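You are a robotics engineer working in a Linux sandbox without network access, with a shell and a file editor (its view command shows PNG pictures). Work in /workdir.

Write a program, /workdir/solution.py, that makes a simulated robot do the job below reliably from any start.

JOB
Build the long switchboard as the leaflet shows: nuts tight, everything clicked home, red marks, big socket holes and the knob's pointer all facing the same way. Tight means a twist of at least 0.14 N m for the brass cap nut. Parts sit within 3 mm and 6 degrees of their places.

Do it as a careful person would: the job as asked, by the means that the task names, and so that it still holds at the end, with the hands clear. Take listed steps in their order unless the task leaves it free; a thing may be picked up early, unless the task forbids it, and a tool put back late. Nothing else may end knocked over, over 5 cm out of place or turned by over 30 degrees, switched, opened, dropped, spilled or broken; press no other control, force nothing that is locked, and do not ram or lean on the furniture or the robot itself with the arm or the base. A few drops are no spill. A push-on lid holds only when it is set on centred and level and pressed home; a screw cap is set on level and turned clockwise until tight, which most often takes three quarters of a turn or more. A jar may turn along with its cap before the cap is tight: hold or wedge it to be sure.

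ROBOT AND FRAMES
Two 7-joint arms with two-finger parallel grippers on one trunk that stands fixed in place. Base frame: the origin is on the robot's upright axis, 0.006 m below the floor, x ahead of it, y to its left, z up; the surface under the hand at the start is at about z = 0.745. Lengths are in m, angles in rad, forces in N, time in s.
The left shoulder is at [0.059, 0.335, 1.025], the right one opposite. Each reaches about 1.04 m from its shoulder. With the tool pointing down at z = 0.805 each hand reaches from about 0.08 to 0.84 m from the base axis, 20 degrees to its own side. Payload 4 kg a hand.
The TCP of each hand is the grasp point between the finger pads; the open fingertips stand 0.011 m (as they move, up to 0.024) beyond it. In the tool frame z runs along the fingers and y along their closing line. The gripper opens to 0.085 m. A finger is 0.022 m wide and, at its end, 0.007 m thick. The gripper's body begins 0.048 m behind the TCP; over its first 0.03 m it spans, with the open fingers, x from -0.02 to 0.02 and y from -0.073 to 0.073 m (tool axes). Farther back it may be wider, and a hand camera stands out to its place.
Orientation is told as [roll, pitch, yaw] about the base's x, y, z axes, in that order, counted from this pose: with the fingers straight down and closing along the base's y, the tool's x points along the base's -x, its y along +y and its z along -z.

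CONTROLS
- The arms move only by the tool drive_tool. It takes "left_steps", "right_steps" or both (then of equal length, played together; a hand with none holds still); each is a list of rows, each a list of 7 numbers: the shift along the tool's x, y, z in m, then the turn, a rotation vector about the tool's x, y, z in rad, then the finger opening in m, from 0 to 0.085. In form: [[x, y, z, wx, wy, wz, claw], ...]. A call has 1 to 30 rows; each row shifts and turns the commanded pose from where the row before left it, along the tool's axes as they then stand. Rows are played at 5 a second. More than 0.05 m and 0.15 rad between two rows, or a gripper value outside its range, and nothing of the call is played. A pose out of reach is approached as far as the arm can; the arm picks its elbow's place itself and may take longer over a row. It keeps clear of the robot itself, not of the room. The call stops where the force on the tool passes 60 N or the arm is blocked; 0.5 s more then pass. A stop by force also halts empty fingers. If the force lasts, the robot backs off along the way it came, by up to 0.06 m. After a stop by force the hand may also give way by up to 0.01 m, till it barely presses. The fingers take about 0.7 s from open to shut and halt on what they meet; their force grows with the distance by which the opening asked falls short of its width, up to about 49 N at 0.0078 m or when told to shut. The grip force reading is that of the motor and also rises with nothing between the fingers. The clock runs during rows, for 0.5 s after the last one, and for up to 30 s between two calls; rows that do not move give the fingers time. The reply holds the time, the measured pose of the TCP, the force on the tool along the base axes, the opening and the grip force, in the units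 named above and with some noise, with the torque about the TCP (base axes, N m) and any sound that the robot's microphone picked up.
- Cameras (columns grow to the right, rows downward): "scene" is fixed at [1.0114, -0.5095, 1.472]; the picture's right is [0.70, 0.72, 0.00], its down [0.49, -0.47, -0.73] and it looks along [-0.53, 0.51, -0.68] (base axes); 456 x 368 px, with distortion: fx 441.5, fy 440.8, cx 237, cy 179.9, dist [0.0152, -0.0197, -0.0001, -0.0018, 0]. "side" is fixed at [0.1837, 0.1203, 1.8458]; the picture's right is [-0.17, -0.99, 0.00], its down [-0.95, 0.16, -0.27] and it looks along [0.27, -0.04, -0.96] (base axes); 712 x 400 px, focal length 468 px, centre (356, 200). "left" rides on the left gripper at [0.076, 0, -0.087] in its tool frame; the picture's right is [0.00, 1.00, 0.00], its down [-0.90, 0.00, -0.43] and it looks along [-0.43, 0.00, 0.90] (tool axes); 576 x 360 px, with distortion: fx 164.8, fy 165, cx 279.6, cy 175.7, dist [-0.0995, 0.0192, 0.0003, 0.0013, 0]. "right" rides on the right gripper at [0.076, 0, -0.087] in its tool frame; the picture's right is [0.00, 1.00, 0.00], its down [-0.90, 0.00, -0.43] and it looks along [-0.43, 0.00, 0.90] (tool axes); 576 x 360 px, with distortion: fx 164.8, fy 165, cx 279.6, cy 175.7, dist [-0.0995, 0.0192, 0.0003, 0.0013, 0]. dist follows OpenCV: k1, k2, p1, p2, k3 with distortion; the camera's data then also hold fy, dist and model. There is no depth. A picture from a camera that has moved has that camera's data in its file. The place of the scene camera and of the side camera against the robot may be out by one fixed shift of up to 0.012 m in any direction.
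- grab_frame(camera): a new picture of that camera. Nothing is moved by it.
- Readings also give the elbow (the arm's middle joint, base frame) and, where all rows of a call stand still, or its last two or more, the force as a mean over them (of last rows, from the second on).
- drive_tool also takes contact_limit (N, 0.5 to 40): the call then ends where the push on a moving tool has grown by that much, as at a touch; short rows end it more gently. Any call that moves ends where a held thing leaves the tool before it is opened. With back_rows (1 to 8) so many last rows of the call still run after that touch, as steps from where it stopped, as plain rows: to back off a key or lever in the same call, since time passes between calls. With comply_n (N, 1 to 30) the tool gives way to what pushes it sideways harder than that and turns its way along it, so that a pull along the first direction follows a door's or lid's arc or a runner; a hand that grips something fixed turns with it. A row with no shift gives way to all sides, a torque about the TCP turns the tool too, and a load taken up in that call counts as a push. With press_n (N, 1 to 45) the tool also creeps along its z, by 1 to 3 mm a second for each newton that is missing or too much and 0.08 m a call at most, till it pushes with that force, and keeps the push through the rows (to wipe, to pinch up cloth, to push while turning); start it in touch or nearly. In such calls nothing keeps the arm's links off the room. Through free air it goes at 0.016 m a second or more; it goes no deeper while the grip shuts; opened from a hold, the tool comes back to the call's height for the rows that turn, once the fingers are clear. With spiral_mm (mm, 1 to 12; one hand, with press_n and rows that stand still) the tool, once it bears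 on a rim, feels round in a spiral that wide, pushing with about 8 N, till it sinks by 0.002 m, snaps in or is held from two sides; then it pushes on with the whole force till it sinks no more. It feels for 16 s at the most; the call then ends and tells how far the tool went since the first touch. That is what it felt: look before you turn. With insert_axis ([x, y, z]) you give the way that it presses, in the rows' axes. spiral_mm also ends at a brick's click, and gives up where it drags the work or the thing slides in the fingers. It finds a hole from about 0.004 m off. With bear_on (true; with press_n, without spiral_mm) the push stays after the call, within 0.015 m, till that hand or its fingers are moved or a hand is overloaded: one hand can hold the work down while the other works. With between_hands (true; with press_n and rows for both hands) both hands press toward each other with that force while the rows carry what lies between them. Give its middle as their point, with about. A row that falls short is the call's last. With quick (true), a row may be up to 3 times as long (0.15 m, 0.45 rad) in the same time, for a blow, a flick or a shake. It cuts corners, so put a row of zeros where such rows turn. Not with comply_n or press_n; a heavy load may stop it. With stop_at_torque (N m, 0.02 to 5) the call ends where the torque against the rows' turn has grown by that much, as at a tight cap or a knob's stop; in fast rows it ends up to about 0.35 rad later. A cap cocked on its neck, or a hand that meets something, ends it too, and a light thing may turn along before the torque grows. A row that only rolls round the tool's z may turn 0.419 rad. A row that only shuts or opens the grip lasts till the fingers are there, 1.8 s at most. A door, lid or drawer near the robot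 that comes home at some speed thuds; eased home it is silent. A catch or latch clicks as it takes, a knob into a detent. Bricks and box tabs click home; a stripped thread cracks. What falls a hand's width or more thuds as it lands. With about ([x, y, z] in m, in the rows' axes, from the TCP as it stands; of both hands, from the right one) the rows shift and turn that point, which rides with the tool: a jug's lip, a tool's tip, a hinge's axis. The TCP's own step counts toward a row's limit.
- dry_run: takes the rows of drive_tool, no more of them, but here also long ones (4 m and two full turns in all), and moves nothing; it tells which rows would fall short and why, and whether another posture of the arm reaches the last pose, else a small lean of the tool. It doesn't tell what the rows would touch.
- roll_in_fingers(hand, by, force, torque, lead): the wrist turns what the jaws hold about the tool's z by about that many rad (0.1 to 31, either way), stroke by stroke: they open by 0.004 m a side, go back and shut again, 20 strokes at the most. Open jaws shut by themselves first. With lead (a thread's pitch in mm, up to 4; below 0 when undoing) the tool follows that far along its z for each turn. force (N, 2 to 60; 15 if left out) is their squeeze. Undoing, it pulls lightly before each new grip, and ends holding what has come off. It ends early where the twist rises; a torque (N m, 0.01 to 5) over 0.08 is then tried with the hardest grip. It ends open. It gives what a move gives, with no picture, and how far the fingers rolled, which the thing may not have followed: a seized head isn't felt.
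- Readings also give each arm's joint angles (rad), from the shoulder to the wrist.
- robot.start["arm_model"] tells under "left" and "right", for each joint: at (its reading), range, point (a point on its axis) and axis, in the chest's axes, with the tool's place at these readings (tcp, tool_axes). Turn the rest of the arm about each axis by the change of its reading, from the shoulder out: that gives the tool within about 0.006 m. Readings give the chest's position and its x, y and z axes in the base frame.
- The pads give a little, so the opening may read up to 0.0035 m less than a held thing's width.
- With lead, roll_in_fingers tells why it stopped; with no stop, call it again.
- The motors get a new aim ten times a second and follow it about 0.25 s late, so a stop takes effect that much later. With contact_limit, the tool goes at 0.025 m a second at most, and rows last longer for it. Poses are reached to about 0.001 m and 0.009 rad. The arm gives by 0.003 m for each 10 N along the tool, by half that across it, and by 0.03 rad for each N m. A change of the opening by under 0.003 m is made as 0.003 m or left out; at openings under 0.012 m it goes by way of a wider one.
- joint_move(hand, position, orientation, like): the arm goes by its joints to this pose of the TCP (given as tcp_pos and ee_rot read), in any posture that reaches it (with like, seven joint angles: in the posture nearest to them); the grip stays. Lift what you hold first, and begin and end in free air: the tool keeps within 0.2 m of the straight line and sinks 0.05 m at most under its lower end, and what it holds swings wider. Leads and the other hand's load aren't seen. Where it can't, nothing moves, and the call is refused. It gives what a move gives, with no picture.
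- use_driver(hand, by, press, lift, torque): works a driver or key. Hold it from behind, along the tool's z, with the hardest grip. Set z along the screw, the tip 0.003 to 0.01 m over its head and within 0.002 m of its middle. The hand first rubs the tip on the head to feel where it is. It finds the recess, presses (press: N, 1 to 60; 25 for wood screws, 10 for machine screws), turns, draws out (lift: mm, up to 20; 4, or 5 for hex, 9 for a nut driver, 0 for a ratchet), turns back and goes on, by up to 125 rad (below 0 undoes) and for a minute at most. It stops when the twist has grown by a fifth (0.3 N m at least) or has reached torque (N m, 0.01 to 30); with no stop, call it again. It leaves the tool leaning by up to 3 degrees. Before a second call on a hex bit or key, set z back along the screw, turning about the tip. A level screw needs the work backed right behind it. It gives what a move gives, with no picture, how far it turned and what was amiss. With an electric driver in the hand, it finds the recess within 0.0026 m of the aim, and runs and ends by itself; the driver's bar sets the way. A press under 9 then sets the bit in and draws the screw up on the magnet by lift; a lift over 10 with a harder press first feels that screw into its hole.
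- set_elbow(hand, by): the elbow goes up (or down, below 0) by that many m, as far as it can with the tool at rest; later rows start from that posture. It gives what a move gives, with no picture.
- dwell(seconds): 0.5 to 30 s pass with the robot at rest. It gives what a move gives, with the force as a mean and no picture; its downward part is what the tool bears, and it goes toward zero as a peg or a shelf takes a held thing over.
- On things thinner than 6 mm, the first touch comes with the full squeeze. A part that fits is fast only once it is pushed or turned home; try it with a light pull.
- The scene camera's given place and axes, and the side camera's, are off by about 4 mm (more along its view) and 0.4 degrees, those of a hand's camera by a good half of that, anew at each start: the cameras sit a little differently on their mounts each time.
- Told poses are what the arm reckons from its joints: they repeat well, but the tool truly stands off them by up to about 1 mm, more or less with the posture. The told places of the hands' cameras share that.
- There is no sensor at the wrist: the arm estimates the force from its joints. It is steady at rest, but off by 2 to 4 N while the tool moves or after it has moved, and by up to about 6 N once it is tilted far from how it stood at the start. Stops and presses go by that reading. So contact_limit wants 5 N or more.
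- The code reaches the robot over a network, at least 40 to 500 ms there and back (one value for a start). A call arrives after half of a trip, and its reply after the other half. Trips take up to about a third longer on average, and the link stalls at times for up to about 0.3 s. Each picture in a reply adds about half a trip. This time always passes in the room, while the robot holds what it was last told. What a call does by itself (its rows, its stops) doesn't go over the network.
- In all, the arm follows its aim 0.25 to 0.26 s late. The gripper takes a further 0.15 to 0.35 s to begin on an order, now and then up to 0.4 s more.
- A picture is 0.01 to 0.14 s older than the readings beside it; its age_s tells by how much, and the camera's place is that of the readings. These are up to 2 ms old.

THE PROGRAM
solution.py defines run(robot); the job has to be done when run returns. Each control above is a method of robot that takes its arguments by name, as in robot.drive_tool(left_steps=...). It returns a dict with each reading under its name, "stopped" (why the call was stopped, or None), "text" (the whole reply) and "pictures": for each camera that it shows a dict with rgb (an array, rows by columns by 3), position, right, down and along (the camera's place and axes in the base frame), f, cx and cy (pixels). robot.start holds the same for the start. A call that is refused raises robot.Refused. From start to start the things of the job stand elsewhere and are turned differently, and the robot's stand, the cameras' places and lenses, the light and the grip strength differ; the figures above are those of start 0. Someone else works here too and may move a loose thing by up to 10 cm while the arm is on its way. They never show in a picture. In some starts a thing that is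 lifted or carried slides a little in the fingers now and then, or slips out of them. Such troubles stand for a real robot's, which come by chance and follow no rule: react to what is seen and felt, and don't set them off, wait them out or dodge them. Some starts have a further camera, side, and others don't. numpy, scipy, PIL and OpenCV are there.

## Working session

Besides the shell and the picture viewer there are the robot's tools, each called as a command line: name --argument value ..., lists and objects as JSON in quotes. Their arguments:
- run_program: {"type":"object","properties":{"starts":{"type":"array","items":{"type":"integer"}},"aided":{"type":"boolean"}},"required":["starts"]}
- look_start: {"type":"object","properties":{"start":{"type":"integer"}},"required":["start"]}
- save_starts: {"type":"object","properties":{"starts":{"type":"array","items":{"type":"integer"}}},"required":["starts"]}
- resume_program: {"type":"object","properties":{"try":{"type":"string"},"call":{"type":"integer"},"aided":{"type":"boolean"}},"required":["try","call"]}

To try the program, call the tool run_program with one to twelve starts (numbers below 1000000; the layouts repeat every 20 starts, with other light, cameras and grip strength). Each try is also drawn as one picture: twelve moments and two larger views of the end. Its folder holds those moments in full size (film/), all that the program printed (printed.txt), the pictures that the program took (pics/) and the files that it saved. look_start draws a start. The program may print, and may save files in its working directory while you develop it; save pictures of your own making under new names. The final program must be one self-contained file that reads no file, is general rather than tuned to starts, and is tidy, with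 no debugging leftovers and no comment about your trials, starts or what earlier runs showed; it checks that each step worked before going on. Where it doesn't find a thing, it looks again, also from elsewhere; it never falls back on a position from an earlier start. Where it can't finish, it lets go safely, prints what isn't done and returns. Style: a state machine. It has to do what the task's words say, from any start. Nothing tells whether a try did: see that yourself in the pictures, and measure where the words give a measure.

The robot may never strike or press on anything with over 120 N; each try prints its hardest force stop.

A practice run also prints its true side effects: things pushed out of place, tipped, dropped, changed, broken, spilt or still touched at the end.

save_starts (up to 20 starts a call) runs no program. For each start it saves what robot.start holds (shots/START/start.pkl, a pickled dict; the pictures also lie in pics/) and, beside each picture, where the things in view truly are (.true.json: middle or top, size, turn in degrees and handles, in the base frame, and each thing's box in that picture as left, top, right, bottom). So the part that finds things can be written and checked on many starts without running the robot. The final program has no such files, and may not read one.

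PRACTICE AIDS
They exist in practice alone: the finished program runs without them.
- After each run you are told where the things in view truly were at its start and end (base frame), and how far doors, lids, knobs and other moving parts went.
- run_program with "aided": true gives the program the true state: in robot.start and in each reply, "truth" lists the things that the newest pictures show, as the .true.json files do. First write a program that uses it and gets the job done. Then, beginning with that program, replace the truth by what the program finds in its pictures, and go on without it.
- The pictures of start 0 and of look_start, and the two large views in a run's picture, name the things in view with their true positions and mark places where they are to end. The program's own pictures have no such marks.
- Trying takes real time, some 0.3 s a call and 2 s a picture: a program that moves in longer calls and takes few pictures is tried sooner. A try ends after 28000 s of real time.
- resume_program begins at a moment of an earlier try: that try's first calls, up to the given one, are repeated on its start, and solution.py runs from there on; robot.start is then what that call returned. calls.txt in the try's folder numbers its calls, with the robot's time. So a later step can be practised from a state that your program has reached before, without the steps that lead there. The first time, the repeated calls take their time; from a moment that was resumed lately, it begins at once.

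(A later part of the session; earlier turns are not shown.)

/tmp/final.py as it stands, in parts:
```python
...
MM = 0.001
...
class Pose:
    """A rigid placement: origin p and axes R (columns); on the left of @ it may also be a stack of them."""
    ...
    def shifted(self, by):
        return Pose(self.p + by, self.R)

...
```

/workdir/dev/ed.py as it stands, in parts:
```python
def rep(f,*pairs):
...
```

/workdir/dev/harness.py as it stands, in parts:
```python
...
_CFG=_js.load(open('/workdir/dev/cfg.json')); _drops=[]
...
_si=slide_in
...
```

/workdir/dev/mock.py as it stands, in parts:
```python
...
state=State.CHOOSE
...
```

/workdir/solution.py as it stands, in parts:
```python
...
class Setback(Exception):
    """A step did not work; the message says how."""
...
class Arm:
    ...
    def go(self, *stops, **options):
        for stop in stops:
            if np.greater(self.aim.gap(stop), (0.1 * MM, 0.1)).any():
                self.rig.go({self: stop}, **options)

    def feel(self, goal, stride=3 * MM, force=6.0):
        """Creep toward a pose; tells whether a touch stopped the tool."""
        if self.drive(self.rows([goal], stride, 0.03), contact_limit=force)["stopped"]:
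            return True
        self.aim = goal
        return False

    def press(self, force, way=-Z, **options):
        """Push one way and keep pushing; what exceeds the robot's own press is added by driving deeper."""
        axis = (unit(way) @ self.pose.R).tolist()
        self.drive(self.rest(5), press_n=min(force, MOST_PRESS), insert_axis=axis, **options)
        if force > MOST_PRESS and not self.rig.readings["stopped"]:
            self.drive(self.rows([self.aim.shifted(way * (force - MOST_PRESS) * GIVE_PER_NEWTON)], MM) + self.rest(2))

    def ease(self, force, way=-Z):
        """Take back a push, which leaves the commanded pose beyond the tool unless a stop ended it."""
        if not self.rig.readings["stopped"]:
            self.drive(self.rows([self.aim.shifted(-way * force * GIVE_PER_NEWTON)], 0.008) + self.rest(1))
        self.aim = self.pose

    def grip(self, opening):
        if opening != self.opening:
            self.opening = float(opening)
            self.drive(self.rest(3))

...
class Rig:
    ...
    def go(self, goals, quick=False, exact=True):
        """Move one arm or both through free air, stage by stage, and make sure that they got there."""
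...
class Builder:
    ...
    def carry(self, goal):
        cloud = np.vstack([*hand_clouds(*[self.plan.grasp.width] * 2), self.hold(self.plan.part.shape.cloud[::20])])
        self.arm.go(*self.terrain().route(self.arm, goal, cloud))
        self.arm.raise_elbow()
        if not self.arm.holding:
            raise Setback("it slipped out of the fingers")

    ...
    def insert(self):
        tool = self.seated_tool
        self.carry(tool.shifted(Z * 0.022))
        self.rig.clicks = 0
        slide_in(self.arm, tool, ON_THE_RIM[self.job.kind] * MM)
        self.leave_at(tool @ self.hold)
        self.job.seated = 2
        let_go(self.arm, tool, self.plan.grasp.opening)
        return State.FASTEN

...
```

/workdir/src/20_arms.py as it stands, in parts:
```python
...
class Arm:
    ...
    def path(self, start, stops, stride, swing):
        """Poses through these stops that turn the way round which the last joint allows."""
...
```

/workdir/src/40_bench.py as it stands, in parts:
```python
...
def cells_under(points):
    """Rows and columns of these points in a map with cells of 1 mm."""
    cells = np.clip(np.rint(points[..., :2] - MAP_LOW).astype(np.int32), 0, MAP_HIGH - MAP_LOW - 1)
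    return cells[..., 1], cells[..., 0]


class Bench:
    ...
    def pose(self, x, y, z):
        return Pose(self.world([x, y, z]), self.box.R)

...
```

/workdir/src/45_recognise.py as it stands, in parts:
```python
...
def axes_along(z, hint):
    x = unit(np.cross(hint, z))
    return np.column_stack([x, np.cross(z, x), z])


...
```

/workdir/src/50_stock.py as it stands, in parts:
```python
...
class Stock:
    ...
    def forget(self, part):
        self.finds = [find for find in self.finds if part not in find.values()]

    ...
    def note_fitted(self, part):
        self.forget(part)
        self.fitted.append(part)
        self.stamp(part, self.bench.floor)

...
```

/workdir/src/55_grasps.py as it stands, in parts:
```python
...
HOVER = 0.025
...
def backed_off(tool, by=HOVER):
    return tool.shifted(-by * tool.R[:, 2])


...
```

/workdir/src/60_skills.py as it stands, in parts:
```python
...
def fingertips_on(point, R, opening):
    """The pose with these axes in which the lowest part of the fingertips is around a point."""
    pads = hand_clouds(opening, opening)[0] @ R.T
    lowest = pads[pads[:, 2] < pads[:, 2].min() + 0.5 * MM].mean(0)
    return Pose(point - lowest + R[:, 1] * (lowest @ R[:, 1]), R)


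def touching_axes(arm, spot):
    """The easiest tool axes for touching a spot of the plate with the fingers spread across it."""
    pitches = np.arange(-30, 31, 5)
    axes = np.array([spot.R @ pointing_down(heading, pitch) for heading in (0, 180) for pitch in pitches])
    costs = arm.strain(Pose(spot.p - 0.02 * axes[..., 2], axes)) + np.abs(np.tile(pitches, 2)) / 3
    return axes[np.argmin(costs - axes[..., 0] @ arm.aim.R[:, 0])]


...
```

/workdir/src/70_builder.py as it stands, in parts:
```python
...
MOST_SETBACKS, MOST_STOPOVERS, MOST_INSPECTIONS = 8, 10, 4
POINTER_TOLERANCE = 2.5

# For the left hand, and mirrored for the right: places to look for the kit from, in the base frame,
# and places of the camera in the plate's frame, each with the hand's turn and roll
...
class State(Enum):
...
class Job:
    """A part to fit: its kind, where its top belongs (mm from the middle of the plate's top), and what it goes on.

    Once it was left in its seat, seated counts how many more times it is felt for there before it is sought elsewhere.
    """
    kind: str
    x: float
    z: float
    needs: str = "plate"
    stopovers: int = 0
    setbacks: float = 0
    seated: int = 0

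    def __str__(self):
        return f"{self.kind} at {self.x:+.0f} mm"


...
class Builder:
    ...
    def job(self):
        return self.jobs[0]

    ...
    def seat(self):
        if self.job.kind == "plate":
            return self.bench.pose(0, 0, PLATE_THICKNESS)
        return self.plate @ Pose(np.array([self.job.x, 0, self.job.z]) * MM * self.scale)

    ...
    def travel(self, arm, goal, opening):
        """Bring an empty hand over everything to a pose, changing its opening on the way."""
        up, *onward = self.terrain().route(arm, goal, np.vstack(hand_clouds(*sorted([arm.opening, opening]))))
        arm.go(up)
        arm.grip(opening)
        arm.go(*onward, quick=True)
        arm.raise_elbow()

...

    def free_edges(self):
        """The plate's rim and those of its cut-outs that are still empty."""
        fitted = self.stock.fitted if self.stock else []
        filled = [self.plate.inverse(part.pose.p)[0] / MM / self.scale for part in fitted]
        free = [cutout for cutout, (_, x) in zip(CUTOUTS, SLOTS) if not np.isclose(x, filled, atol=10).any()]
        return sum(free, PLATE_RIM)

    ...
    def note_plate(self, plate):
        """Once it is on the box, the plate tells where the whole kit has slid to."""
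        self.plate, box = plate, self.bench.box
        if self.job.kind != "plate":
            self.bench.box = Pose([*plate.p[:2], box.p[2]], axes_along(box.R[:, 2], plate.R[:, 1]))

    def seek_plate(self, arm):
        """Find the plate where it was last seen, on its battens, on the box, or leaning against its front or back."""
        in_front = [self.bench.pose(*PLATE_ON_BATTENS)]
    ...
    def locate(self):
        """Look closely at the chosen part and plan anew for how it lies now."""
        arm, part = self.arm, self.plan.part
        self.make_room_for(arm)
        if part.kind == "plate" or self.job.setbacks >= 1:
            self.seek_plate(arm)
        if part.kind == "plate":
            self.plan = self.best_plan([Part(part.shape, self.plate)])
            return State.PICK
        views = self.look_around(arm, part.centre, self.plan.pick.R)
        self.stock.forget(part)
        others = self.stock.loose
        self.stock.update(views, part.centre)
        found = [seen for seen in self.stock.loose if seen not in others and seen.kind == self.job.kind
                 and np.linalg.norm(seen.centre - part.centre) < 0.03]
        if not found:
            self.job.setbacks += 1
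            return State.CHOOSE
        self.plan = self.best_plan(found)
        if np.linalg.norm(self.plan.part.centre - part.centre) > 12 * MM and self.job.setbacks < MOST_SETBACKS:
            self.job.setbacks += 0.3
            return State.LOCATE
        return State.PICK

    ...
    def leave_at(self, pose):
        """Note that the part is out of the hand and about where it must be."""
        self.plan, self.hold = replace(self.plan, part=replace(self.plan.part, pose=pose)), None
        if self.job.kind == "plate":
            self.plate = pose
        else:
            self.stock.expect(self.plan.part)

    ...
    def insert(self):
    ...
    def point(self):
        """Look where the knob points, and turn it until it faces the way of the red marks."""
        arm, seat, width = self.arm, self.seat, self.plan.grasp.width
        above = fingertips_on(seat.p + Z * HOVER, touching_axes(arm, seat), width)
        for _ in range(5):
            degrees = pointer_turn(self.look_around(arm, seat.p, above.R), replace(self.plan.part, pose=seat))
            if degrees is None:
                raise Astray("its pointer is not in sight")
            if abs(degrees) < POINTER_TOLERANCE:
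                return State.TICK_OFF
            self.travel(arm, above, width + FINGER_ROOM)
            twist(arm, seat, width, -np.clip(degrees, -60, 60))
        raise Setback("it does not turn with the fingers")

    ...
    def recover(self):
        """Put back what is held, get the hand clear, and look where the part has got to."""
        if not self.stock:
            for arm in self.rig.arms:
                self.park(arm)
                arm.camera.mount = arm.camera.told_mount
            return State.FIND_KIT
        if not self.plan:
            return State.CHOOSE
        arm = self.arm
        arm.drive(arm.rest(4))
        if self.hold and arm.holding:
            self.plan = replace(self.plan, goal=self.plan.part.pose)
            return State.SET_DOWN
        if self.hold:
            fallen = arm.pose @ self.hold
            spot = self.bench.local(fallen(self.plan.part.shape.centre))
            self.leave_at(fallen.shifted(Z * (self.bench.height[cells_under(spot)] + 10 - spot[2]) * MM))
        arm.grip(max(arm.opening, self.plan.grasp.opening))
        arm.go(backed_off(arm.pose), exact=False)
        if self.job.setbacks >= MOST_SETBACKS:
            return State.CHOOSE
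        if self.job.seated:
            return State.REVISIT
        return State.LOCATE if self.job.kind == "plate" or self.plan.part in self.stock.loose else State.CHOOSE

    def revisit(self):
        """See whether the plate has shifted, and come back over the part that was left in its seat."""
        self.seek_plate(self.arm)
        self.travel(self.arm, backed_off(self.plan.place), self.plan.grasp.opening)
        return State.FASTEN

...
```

```bash
cd /workdir && cat dev/harness.py dev/mk.sh dev/cfg.json dev/ed.py
```

```text
# ======================= dev harness =======================
import pickle as _pk, time as _tm, os as _os, traceback as _tb, json as _js, zlib as _zl
np.set_printoptions(precision=1,suppress=True,linewidth=250)
def log(*a): print(*a,file=open('log.txt','a'))
def six(P): return np.r_[P.p*1e3,np.degrees(turn_vector(P.R))]
def _ev(**k): _pk.dump(k,open('events.pkl','ab'))
def _pp(P): return None if P is None else (P.p,P.R)
def _part(p): return (p.kind,_pp(p.pose),p.score)
_NAMES={'clip-in socket':'socket','clip-in switch':'switch','brass cap nut':'nut','fan speed module':'fan','fuse carrier':'carrier','fuse holder':'holder','pilot lamp module':'lamp','fan speed knob':'knob','long cover plate':'plate'}
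import sys as _sy, random as _rn
_CFG=_js.load(open('/workdir/dev/cfg.json')); _drops=[]
def _fault(s,kw):
    f=_sy._getframe(); names=[]
    while f: names.append(f.f_code.co_name); f=f.f_back
    if 'carry' not in names: return False
    b=s.b; key=b.arm.name+'_steps'; rows=kw[key]
    if len(rows)<4 or _drops.count(b.job)>=1 or _rn.random()>=_CFG['drop'].get(b.job.kind,_CFG['drop'].get('any',0)): return False
    _drops.append(b.job); k=_rn.randrange(1,len(rows)); u=_rn.random(); kw[key]=rows[:k-1]+[[x*u for x in rows[k-1][:6]]+[0.0]]+[[0.0]*6+[min(b.arm.width+0.008,.085)]]*4+[[0.0]*7]*2
    return True
class _Spy:
    def __init__(s,robot): s.r=robot; s.n=0; s.start=robot.start; s.Refused=robot.Refused; s.truth=None; s.t=0; s.b=None; s.z=None
    def __getattr__(s,name):
        def f(**kw):
            s.n+=1
            drop=name=='drive_tool' and _fault(s,kw)
            try:
                r=getattr(s.r,name)(**kw)
                if drop: r['stopped']='the held thing left the tool (injected)'
            except s.Refused as e: log('   REFUSED',name,e); raise
            if name=='grab_frame': s.truth=r.get('truth'); s.pic=r['pictures'][kw['camera']]; return r
            if name=='dry_run':
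                if 'fall short' in r['text']: log('   dry',r['text'][:260])
                return r
            s.t=r.get('time_s',s.t)
            for h in HANDS:
                rows=kw.get(h+'_steps')
                if rows or kw.get('hand')==h:
                    if s.z: s.h.append('%s%.1f'%('s'*('spiral_mm' in kw),(r[h+'_tcp_pos'][2]-s.z)*1e3))
                    o={k:v for k,v in kw.items() if 'steps' not in k and v and k not in('hand','insert_axis')}
                    print(s.n,s.t,name[:5],h[0],len(rows or []),o or '',np.array(r[h+'_tcp_pos'])*1e3,np.degrees(r[h+'_ee_rot']),'w',r[h+'_grip_width'],'F',r[h+'_ft_force'],'q',r[h+'_joint angles'],'room %.2f'%s.b.rig.arms[HANDS.index(h)].room(np.array(r[h+'_elbow'])),r.get('heard') or '',(r['stopped'] or '')[:150],file=open('calls.log','a'))
            if r.get('heard'): log('   heard',r['heard'],kw.get('press_n'))
            if name=='roll_in_fingers': log('   roll %.0f'%r.get('fingers rolled',0),(r['stopped'] or '')[:170])
            return r
        return f
_look=Arm.look
def _look2(a):
    v=_look(a); s=a.rig.robot; s.tool=v.tool
    _ev(e='view',n=s.n,hand=a.name,pic={k:x for k,x in s.pic.items() if k!='rgb'},opening=v.opening,mount=_pp(a.camera.mount),truth=s.truth); return v
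Arm.look=_look2
_touch=touch
def touch(*a,**k):
    h=_touch(*a,**k); log('   touch %.1f'%(h*1e3)); return h
_pt=pointer_turn
def pointer_turn(views,knob):
    d=_pt(views,knob); T={t['name']:t for t in _S.truth or []}; k=T.get('fan speed knob'); p=T.get('long cover plate'); f=T.get('fan speed module')
    log('   pointer',d and round(d,1),k and p and f and 'true %d dz %.0f'%(k['yaw']-p['yaw'],(k['centre'][2]-f['centre'][2])*1e3)); return d
_tk=take
def take(arm,plan):
    h=_tk(arm,plan)
    if plan.part.kind=='knob' and plan.fits and _CFG.get('knob'): h=h@Pose(R=spin(Z,_rn.choice([-1,1])*_rn.choice(_CFG['knob'])))
    return h
_tw=twist
def twist(arm,seat,*a):
    _tw(arm,seat,*a)
    if _CFG.get('repress'): log('   repress clicked',press_home(arm,seat,SHUT,centring_axes,.18))
_si=slide_in
def slide_in(a,tool,*r):
    log('   hold',_vs(Part(_S.b.plan.part.shape,_S.tool@_S.b.hold))); _S.z=tool.p[2]; _S.h=[]
    try: _si(a,tool,*r)
    finally: log('   in',*_S.h); _S.z=None
_ins=Builder.insert
def _ins2(b):
    f=_CFG.get('fling',{}).get(_os.getcwd().split('start')[-1])
    if f and b.job.kind=='plate':
        dx,dy,yaw=f.pop(0); t=b.seated_tool.shifted(b.bench.box.R@[dx*MM,dy*MM,.03]); b.carry(Pose(t.p,spin(Z,yaw)@t.R))
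        b.arm.grip(min(b.arm.width+.012,.085)); b.arm.grip(0); raise Setback('dropped on purpose %s'%[dx,dy,yaw])
    return _ins(b)
Builder.insert=_ins2
_up=Stock.update
def _up2(st,views,near=None,*a):
    _up(st,views,near,*a)
    if near is None:
        log('   survey missing',st.missing,'unexplained',[(p.kind,st.bench.local(p.centre).round(),int(p.score)) for p in st.unexplained])
        L=st.loose
        for kind in _CFG.get('blind',{}).get(_os.getcwd().split('start')[-1],[]):
            p=min([p for p in L if p.kind==kind],key=lambda p:p.score)
            for f in st.finds:
                if p in f.values():
                    k=.8/max(map(credibility,f.values()))
                    for q in f.values(): q.score*=k
    else: log('   close',[(p.kind,st.bench.local(p.centre).round(),int(p.score),_vs(p)) for p in st.loose if np.linalg.norm(p.centre-near)<.03],'missing',st.missing)
Stock.update=_up2
def _vs(part):
    T=[t for t in _S.truth or [] if t['name'] in _NAMES]
    if not T: return ''
    c=part.shape.corners; c=part.pose((c.min(0)+c.max(0))/2); t=min(T,key=lambda t:np.linalg.norm(t['centre']-c))
    yaw=np.degrees(wrapped(np.arctan2(part.pose.R[1,0],part.pose.R[0,0])-np.radians(t['yaw'])))
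    return '<%s%s yaw%.0f tilt%d>'%('' if _NAMES[t['name']]==part.kind else 'IS '+t['name'],(c-t['centre'])*1e3,yaw,t['tilt'])
def _desc(pl,b):
    g=pl.grasp; h=[h for h in pl.part.shape.handles if h.width==g.width][0]; o=g.tool.R.T@(g.tool.p-h.centre)*1e3+[0,0,fingertip(g.width)*1e3]
    return '%s t%.0f sc%.0f %s %s c%.0f w%.0f gap%.0f off%.0f d%.0f th%.0f lean %.0f/%.0f%s'%(b.local(pl.part.centre).round(),pl.part.pose.tilt,pl.part.score,pl.arm.name[0],'FIT' if pl.fits else 'set',pl.cost,g.width*1e3,(g.opening-g.width)*500,o[0],o[2],180-g.tool.tilt,180-pl.pick.tilt,180-pl.place.tilt,'' if pl.fits else ' -> %s t%.0f'%(b.local(pl.goal.p)[:2].round(),pl.goal.tilt))
def _snap(b,state):
    d=dict(e='state',state=state.name,n=_S.n,t=_S.t,plate=_pp(b.plate),scale=b.scale,mounts=[_pp(a.camera.mount) for a in b.rig.arms],greys=[a.camera.grey for a in b.rig.arms],
           openings=[a.opening for a in b.rig.arms],jobs=[vars(j).copy() for j in b.jobs],hold=_pp(b.hold),surveys=b.surveys)
    if b.stock: d.update(box=_pp(b.bench.box),finds=[[_part(p) for p in f.values()] for f in b.stock.finds],fitted=[_part(p) for p in b.stock.fitted])
    if b.plan: g=b.plan.grasp; d['plan']=(b.rig.arms.index(b.arm),_part(b.plan.part),(_pp(g.tool),g.width,g.opening,g.cost),_pp(b.plan.goal),b.plan.fits,b.plan.cost)
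    if b.surveys and not _os.path.exists('maps.npz'): np.savez_compressed('maps.npz',h=b.bench.height,s=b.bench.surface,c=b.stock.cables)
    _ev(**d)
def events(run):
    out=[]
    with open(f'/workdir/runs/{run}/events.pkl','rb') as f:
        while f.peek(1): out.append(_pk.load(f))
    return out
def restore(b,run,d):
    b.plate=Pose(*d['plate']); b.scale=d['scale']; b.jobs=[Job(**{k:v for k,v in j.items() if k in Job.__dataclass_fields__}) for j in d['jobs']]; b.surveys=d['surveys']; b.hold=d['hold'] and Pose(*d['hold'])
    for a,m,g,o in zip(b.rig.arms,d['mounts'],d['greys'],d['openings']): a.camera.mount=Pose(*m); a.camera.grey=g; a.opening=o
    if 'box' not in d: return
    b.bench=Bench(Pose(*d['box']),b.scale); b.rig.table=b.bench.box; b.stock=st=Stock(b.bench,[j.kind for j in leaflet()[1:]])
    if b.surveys: m=np.load(f'/workdir/runs/{run}/maps.npz'); b.bench.height,b.bench.surface,st.cables=m['h'],m['s'],m['c']
    if not b.jobs or b.job.kind!='plate': b.bench.mount_plate()
    mk=lambda p: Part(st.shapes[p[0]],Pose(*p[1]),p[2])
    st.finds=[{p[0]:mk(p) for p in f} for f in d['finds']]; [st.note_fitted(mk(p)) for p in d['fitted']]
    if 'plan' in d:
        i,p,g,goal,fits,c=d['plan']; part=([q for f in st.finds for q in f.values() if q.kind==p[0] and np.allclose(q.pose.p,p[1][0])]+[mk(p)])[0]
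        b.plan=Plan(b.rig.arms[i],part,Grasp(Pose(*g[0]),*g[1:]),Pose(*goal),bool(fits),c)
def run(robot):
    global _S
    _S=_Spy(robot); state=State.FIND_KIT; sn=int(_os.getcwd().split('start')[-1])
    try:
        if robot.start['time_s']>0:
            src=_js.load(open('/workdir/dev/resume.json'))[str(sn)]
            _S.start=_pk.load(open(f'/workdir/runs/{src}/start.pkl','rb')); b=Builder(_S); b.rig.call('dwell',seconds=0.5)
            d=min([e for e in events(src) if e['e']=='state'],key=lambda e:abs(e['t']-robot.start['time_s'])); restore(b,src,d); state=State[d['state']]
            b.job.setbacks=0
            for a in b.rig.arms: a.aim=a.pose
        else: b=Builder(_S)
        _rn.seed(sn); b.jobs=[j for j in b.jobs if j.kind not in _CFG.get('skip',[])]; _S.b=b; _pk.dump(_S.start,open('start.pkl','wb'))
        while state is not State.DONE and not _os.path.exists('/tmp/stop_all') and not _os.path.exists('stop') and not (b.jobs and b.job.kind==_CFG.get('until')):
            _snap(b,state); was=state; job=b.jobs and b.job; n=_S.n; f=getattr(b,state.name.lower())
            def wrap():
                try: return f()
                except Setback as e: log('  !!',was.name,'@%d'%n,str(e)[:200]); raise
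            setattr(b,was.name.lower(),wrap); state=b.step(state); delattr(b,was.name.lower())
            if was is State.LOCATE: log('@%d %.0fs'%(n,_S.t),job,*((_desc(b.plan,b.bench),_vs(b.plan.part)) if state is State.PICK else ['!! not found']))
            elif was in(State.SURVEY,State.INSPECT,State.CALIBRATE,State.FINISH): log('@%d %.0fs'%(n,_S.t),was.name,'k%.3f'%b.scale,'missing',b.stock and b.stock.missing,'cpu %.0f'%_tm.process_time(),'MB',__import__('resource').getrusage(0).ru_maxrss>>10,[str(j) for j in b.failed] or '')
        _snap(b,state)
    except Exception: log(_tb.format_exc())
cat /workdir/src/*.py /workdir/dev/harness.py > /workdir/solution.py; rm -f /tmp/stop_all; python -m pyflakes /workdir/solution.py 2>/dev/null | head; python -c "import ast;ast.parse(open('/workdir/solution.py').read())"
{"drop":{},"until":"nut","blind":{"249":["switch","lamp","carrier"],"88":["socket","switch","knob"],"90":["switch","fan"],"79":["switch","holder","nut"],"217":["nut","holder"],"234":["knob","nut","socket"]}}
def rep(f,*pairs):
    f=__import__('glob').glob(f'/workdir/src/{f}*')[0] if '/' not in f else '/workdir/'+f
    s=open(f).read()
    for a,b in zip(pairs[::2],pairs[1::2]):
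        if isinstance(a,tuple):
            assert s.count(a[0])==1,(f,a[0],s.count(a[0])); i=s.index(a[0]); j=len(s) if a[1] is None else s.index(a[1],i+1); s=s[:i]+b+s[j:]
        else:
            assert s.count(a)==1,(f,a,s.count(a)); s=s.replace(a,b)
    open(f,'w').write(s)
```

```bash
cd /workdir && cat src/40_bench.py | sed -n 1,110p; sed -n 1,40p src/45_recognise.py
```

```text
# ---------------------------------------------------------------------------
# The bench: maps of all that stands fast, in the frame of the box's rim and in mm before scaling
# ---------------------------------------------------------------------------

TABLE, BOARD, TIMBER, PLATE, OTHER = range(5)
TABLE_TOP, BOARD_TOP = -57.5, -45.5
PLATE_ON_BATTENS, BATTEN_X = np.array([0, -110, -28]), 118
MAP_LOW, MAP_HIGH = np.array([-660, -340]), np.array([660, 330])
FIXTURES = (
    [((-423, 423), (-188, 64), BOARD_TOP, BOARD), ((-175.5, 175.5), (-37, 37), 0, TIMBER)]
    + [((-407, -201), (y - 2.5, y + 2.5), -28, TIMBER) for y in (21.3, -21.7, -83.5, -126)]
    + [((201, 413), (y - 2.5, y + 2.5), -28, TIMBER) for y in (21.3, -21.7)]
    + [((x - 2.5, x + 2.5), (-97, -66), -30, TIMBER) for x in (217.5, 234)]
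    + [((x - 5, x + 5), (-140, -80), -31, TIMBER) for x in (-BATTEN_X, BATTEN_X)]
    + [((152 * a, 186 * a), (13 * b, 47 * b), -33, TIMBER) for a in (-1, 1) for b in (-1, 1)]
    + [((x - 3, x + 3), (-3, 3), 13.5, TIMBER) for x in (-STUD_X, STUD_X)])
LEAFLET_HEIGHT, LEAFLET_SLOPE = 285, 1.8


def map_grid(pitch, height=0.0):
    xs, ys = np.meshgrid(*(np.arange(a, b, pitch, dtype=np.float32) for a, b in zip(MAP_LOW, MAP_HIGH)))
    return np.dstack([xs, ys, np.zeros_like(xs) + height])


def map_area(xs, ys):
    low, high = np.rint(np.sort([xs, ys]).T - MAP_LOW).astype(int)
    return np.s_[low[1]:high[1] + 1, low[0]:high[0] + 1]


def cells_under(points):
    """Rows and columns of these points in a map with cells of 1 mm."""
    cells = np.clip(np.rint(points[..., :2] - MAP_LOW).astype(np.int32), 0, MAP_HIGH - MAP_LOW - 1)
    return cells[..., 1], cells[..., 0]


class Bench:
    """Where the kit is, how large it is, and how high and of what everything around it is.

    The hands keep above the height; loose parts rest on the floor, in which the plate's cut-outs are open.
    """

    def __init__(self, box, scale):
        self.box, self.scale = box, scale
        self.height = np.full((MAP_HIGH - MAP_LOW)[::-1], TABLE_TOP, np.float32)
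        self.surface = np.full(self.height.shape, TABLE, np.uint8)
        for fixture in FIXTURES:
            self.add(*fixture)
        self.floor = self.height.copy()

    def world(self, points):
        return self.box(np.asarray(points) * (MM * self.scale))

    def local(self, points):
        return self.box.inverse(points) / (MM * self.scale)

    def pose(self, x, y, z):
        return Pose(self.world([x, y, z]), self.box.R)

    def add(self, xs, ys, top, surface):
        area = map_area(xs, ys)
        self.surface[area][self.height[area] < top] = surface
        self.height[area] = np.maximum(self.height[area], top)

    def mount_plate(self):
        plate, *cutouts = [np.outer(size, [-0.5, 0.5]) + [[x], [0]]
                           for x, size in [(0, PLATE_SIZE)] + [(x, CUTOUT_SIZE[kind]) for kind, x in SLOTS]]
        self.floor[map_area(*plate)] = PLATE_THICKNESS
        for cutout in cutouts:
            self.add(*cutout, PLATE_THICKNESS, TIMBER)
            self.floor[map_area(*cutout)] = BOARD_TOP
        self.add(*plate, PLATE_THICKNESS, PLATE)

    def balance(self, views):
        """Let each camera know how the grey kit board looks to it."""
        spots = map_grid(6, BOARD_TOP)[self.surface[::6, ::6] == BOARD]
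        spots = self.world(spots[np.abs(spots[:, 0]) > 0.6 * PLATE_SIZE[0]])
        for camera in {view.camera for view in views}:
            seen = [sample(view.rgb, pixels[view.shows(pixels)][:, None])[:, 0] for view in views
                    if view.camera is camera for pixels in [view.project(spots)] if view.shows(pixels).any()]
            camera.grey = np.median(np.vstack(seen), 0).astype(np.float32)

    def warmth(self, views, grid):
        """How warm in tone the views show a grid of points, or NaN where none shows them."""
        points, total, weights = self.world(grid), 0, 0
        for view in views:
            pixels = view.project(points)
            weight = sample(view.clear, pixels) * unit(view.eye.p - points)[..., 2] ** 4
            total = total + weight * sum(view.camera.tones(sample(view.rgb, pixels))[1:])
            weights = weights + weight
        return total / np.where(weights > 0.02, weights, np.nan)

    def chart_surroundings(self, views):
        """Add the table's front edge and the leaflet, both found where the warm tone of the wood ends."""
        grid = map_grid(4, TABLE_TOP)
        warmth = self.warmth(views, grid)
        usual = np.nanmedian(warmth[self.surface[::4, ::4] == TABLE])
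        bare = np.nan_to_num(ramp(warmth / usual, 0.9, 0.3))
        self.surface[:4 * np.argmax(bare.mean(1) < 0.2)] = OTHER

        def front_edge(degrees):
            turned = grid @ spin(Z, degrees).T
            band = cv2.blur(sample(bare, (turned[..., :2] - MAP_LOW) / 4), (107, 3))
            step = ndimage.correlate1d(band, [-0.3, -0.3, 0, 0.5, 0.5], axis=0)
            step *= (np.abs(turned[..., :2] - [0, 180]) < [350, 100]).all(2)
            return step.max(), degrees, turned.reshape(-1, 3)[step.argmax()]

        _, degrees, middle = max(map(front_edge, range(-30, 31)))
        leaflet = Pose(middle, spin(Z, degrees))
        across, behind = np.meshgrid(np.arange(-300, 300, 2), np.arange(6, 34, 3))
        face = self.warmth(views, leaflet(np.dstack([across, behind, behind * LEAFLET_SLOPE])))
# ---------------------------------------------------------------------------
# Recognising the loose parts
# ---------------------------------------------------------------------------

CROP_SIZE, CROP_PITCH = 144, 0.7 * MM
EDGE_WORTH = 2.0
ASKEW_TRIALS, RESTING_TRIALS = 20, 4
ANY_WAY = np.diag([MM, MM, MM, 0.06, 0.06, 0.06])
NO_TILTING = ANY_WAY[[0, 1, 2, 5]]


def axes_along(z, hint):
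    x = unit(np.cross(hint, z))
    return np.column_stack([x, np.cross(z, x), z])


def attitudes(ups, step):
    """Rotations that turn each of these directions of a part upward, each with many turns about the upright."""
    return np.array([[spin(Z, degrees) @ axes_along(up, Y).T for degrees in range(0, 360, step)] for up in ups])


ANY_ATTITUDES = attitudes(spread_directions(80), 20)
REST_ATTITUDES = {kind: attitudes([spin(Y, tilt) @ Z for tilt in (*tilts, -tilts[1])], 10)
                  for kind, tilts in RESTS.items()}
ROUND_ATTITUDES = np.array([spin(Z, degrees) @ spin(X, tilt) for tilt, step in
                            ((0, 360), (45, 45), (90, 20), (135, 45), (180, 360)) for degrees in range(0, 360, step)])


class Crop:
    """The surroundings of a point, as one view would show them if it looked straight at that point."""

    def __init__(self, bench, view, point, others=()):
        self.eye = Pose(view.eye.p, axes_along(unit(point - view.eye.p), view.eye.R[:, 1]))
        self.focal = np.float32(np.linalg.norm(point - view.eye.p) / CROP_PITCH)
        across, down = np.meshgrid(*[np.arange(CROP_SIZE) - CROP_SIZE / 2] * 2)
        rays = unit(np.dstack([across, down, 0 * down + self.focal])) @ self.eye.R.T
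        pixels = view.project(self.eye.p + rays)
        self.rgb = sample(view.rgb, pixels)
        free = np.uint8(~bench.hides(self.eye.p, rays, point))
        for other in others:
```

```bash
cd /workdir && cat > /tmp/e.py <<'E'
import sys; sys.path.insert(0,'/workdir/dev')
from ed import rep
rep('70',
'POINTER_TOLERANCE = 2.5\n','POINTER_TOLERANCE = 2.5\nNEAR_SEAT = 10 * MM\n',
'    seated: int = 0\n','    seated: int = 0\n    slipped: bool = False\n',
'''    def free_edges(self):
''','''    def over_seat(self, opening):
        return fingertips_on(self.seat.p + Z * HOVER, touching_axes(self.arm, self.seat), opening)

    def dropped_in(self, found):
        """Whether a part that slipped is seen upright in its seat, or was right over it and is seen nowhere."""
        home = self.seat(self.plan.part.shape.centre)
        if not found:
            return np.linalg.norm((self.plan.part.centre - home)[:2]) < NEAR_SEAT
        return any(np.linalg.norm(seen.centre - home) < NEAR_SEAT and seen.pose.tilt < 20 for seen in found)

    def free_edges(self):
''',
'''            self.bench.box = Pose([*plate.p[:2], box.p[2]], axes_along(box.R[:, 2], plate.R[:, 1]))
''','''            self.bench.box = Pose([*plate.p[:2], box.p[2]], axes_along(box.R[:, 2], plate.R[:, 1]))
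            for part in self.stock.fitted:
                part.pose = self.bench.box @ box.inverse @ part.pose
''',
'''        """Look closely at the chosen part and plan anew for how it lies now."""
''','''        """Look closely at the chosen part and plan anew for how it lies now.

        One that has dropped into its seat may be fast there, and a pull would lift the box: it is fastened as it is.
        """
''',
'''        if not found:
            self.job.setbacks += 1
            return State.CHOOSE
''','''        if self.job.slipped and self.dropped_in(found):
            for seen in found:
                self.stock.forget(seen)
            self.leave_at(self.seat)
            self.job.slipped, self.job.seated = False, 1
            return State.REVISIT
        if not found:
            self.job.setbacks += 1
            return State.CHOOSE
''',
'''        above = fingertips_on(seat.p + Z * HOVER, touching_axes(arm, seat), width)
''','''        above = self.over_seat(width)
''',
'''            self.leave_at(fallen.shifted(Z * (self.bench.height[cells_under(spot)] + 10 - spot[2]) * MM))
''','''            self.leave_at(fallen.shifted(Z * (self.bench.height[cells_under(spot)] + 10 - spot[2]) * MM))
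            self.job.slipped = True
''',
'''        if self.job.setbacks >= MOST_SETBACKS:
            return State.CHOOSE
''','''        if self.job.setbacks >= MOST_SETBACKS:
            if self.job.seated and self.job.kind != "plate":
                self.stock.note_fitted(self.plan.part)
            return State.CHOOSE
''',
'''        self.travel(self.arm, backed_off(self.plan.place), self.plan.grasp.opening)
''','''        self.travel(self.arm, self.over_seat(self.plan.grasp.opening), self.plan.grasp.opening)
''')
E
python3 /tmp/e.py; grep -n "class Part" -A28 src/45_recognise.py; grep -n "def fingertip" -A8 src/05_hand_shape.py
```

```text
95:class Part:
96-    """A part as it was last seen."""
97-    shape: Shape
98-    pose: Pose
99-    score: float = 0.0
100-
101-    @property
102-    def kind(self):
103-        return self.shape.kind
104-
105-    @property
106-    def centre(self):
107-        return self.pose(self.shape.centre)
108-
109-    @property
110-    def corners(self):
111-        return self.pose(self.shape.corners)
112-
113-
114-def best_views(bench, views, point, count):
115-    """Near views that show a point with room around it, from directions as different as may be."""
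116-    around = point + np.vstack([ring(8) * 0.025, ring(4) * 0.008])
117-    seen = [view.shows(view.project(around)) & ~bench.hides(view.eye.p, unit(around - view.eye.p), point)
118-            for view in views]
119-    sharpness = [unit(view.eye.inverse(point))[2] / np.linalg.norm(view.eye.p - point) for view in views]
120-    worth = np.mean(seen, 1) ** 3 * sharpness
121-    lines = unit([view.eye.p - point for view in views])
122-    chosen = []
123-    while len(chosen) < count and worth.max() > 0.7:
14:def fingertip(opening):
15-    """How far the fingertips stand beyond the TCP; they swing forward as they close."""
16-    return float(np.sqrt(0.0571 ** 2 - (opening / 2 - 0.005) ** 2) - 0.0322)
17-
18-
19-def finger_sections(opening):
20-    """One finger as a chain of cross-sections: (half width in x, inner y, outer y, z) in mm."""
21-    half, tip = opening / 2 / MM, fingertip(opening) / MM
22-    return [(7, half, half + 7, tip), (11, half, half + 7, tip - 4),
```

```bash
cd /workdir && cat > /tmp/e.py <<'E'
import sys; sys.path.insert(0,'/workdir/dev')
from ed import rep
rep('dev/harness.py',
"    try: _si(a,tool,*r)\n",
"""    b=_S.b
    if b.job.kind!='plate' and b.job not in _drops and _rn.random()<_CFG.get('seatdrop',{}).get(_os.getcwd().split('start')[-1],0):
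        _drops.append(b.job); h=_rn.choice([9,9,12,22]); force=_rn.choice([0,9,35]) if h<20 and b.job.kind!='nut' else 0
        a.feel(tool.shifted(Z*h*MM)); a.grip(min(a.width+.008,.085)); a.go(a.aim.shifted(Z*.012)); a.grip(0)
        if force: a.press(force); a.ease(force)
        _S.z=None; raise Setback('dropped on purpose from %d mm, pressed %d'%(h,force))
    try: _si(a,tool,*r)
""",
"else ['!! not found']))","else ['!! ->',state.name]))")
rep('70','''        tool = self.seated_tool
        self.carry(tool.shifted(Z * 0.022))
        self.rig.clicks = 0
''','''        tool, self.rig.clicks = self.seated_tool, 0
        self.carry(tool.shifted(Z * 0.022))
''')
E
python3 /tmp/e.py; echo '{"drop":{},"seatdrop":{"0":0.6,"1":0.6,"2":0.6,"3":0.6,"5":0.6,"6":0.6,"8":0.6,"10":0.6}}' > dev/cfg.json; sh dev/mk.sh; sed -n 1,12p dev/mock.py; awk 'length>120' src/*.py
```

```text
"""Kinematic mock: runs the state machine from a checkpoint with stubbed perception, to catch plain errors."""
import os,sys,pickle,tempfile,random
os.environ['OPENBLAS_NUM_THREADS']='1'
os.system('sh /workdir/dev/mk.sh'); sys.dont_write_bytecode=True; sys.path.insert(0,'/workdir')
import solution as S
from solution import *
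run_=sys.argv[1]; trouble=float(sys.argv[2]) if len(sys.argv)>2 else 0
os.chdir(tempfile.mkdtemp()); st=pickle.load(open(f'/workdir/runs/{run_}/start.pkl','rb'))
class M:
    class Refused(Exception): pass
    start=st; r=dict(st)
    def drive_tool(s,**k):
```

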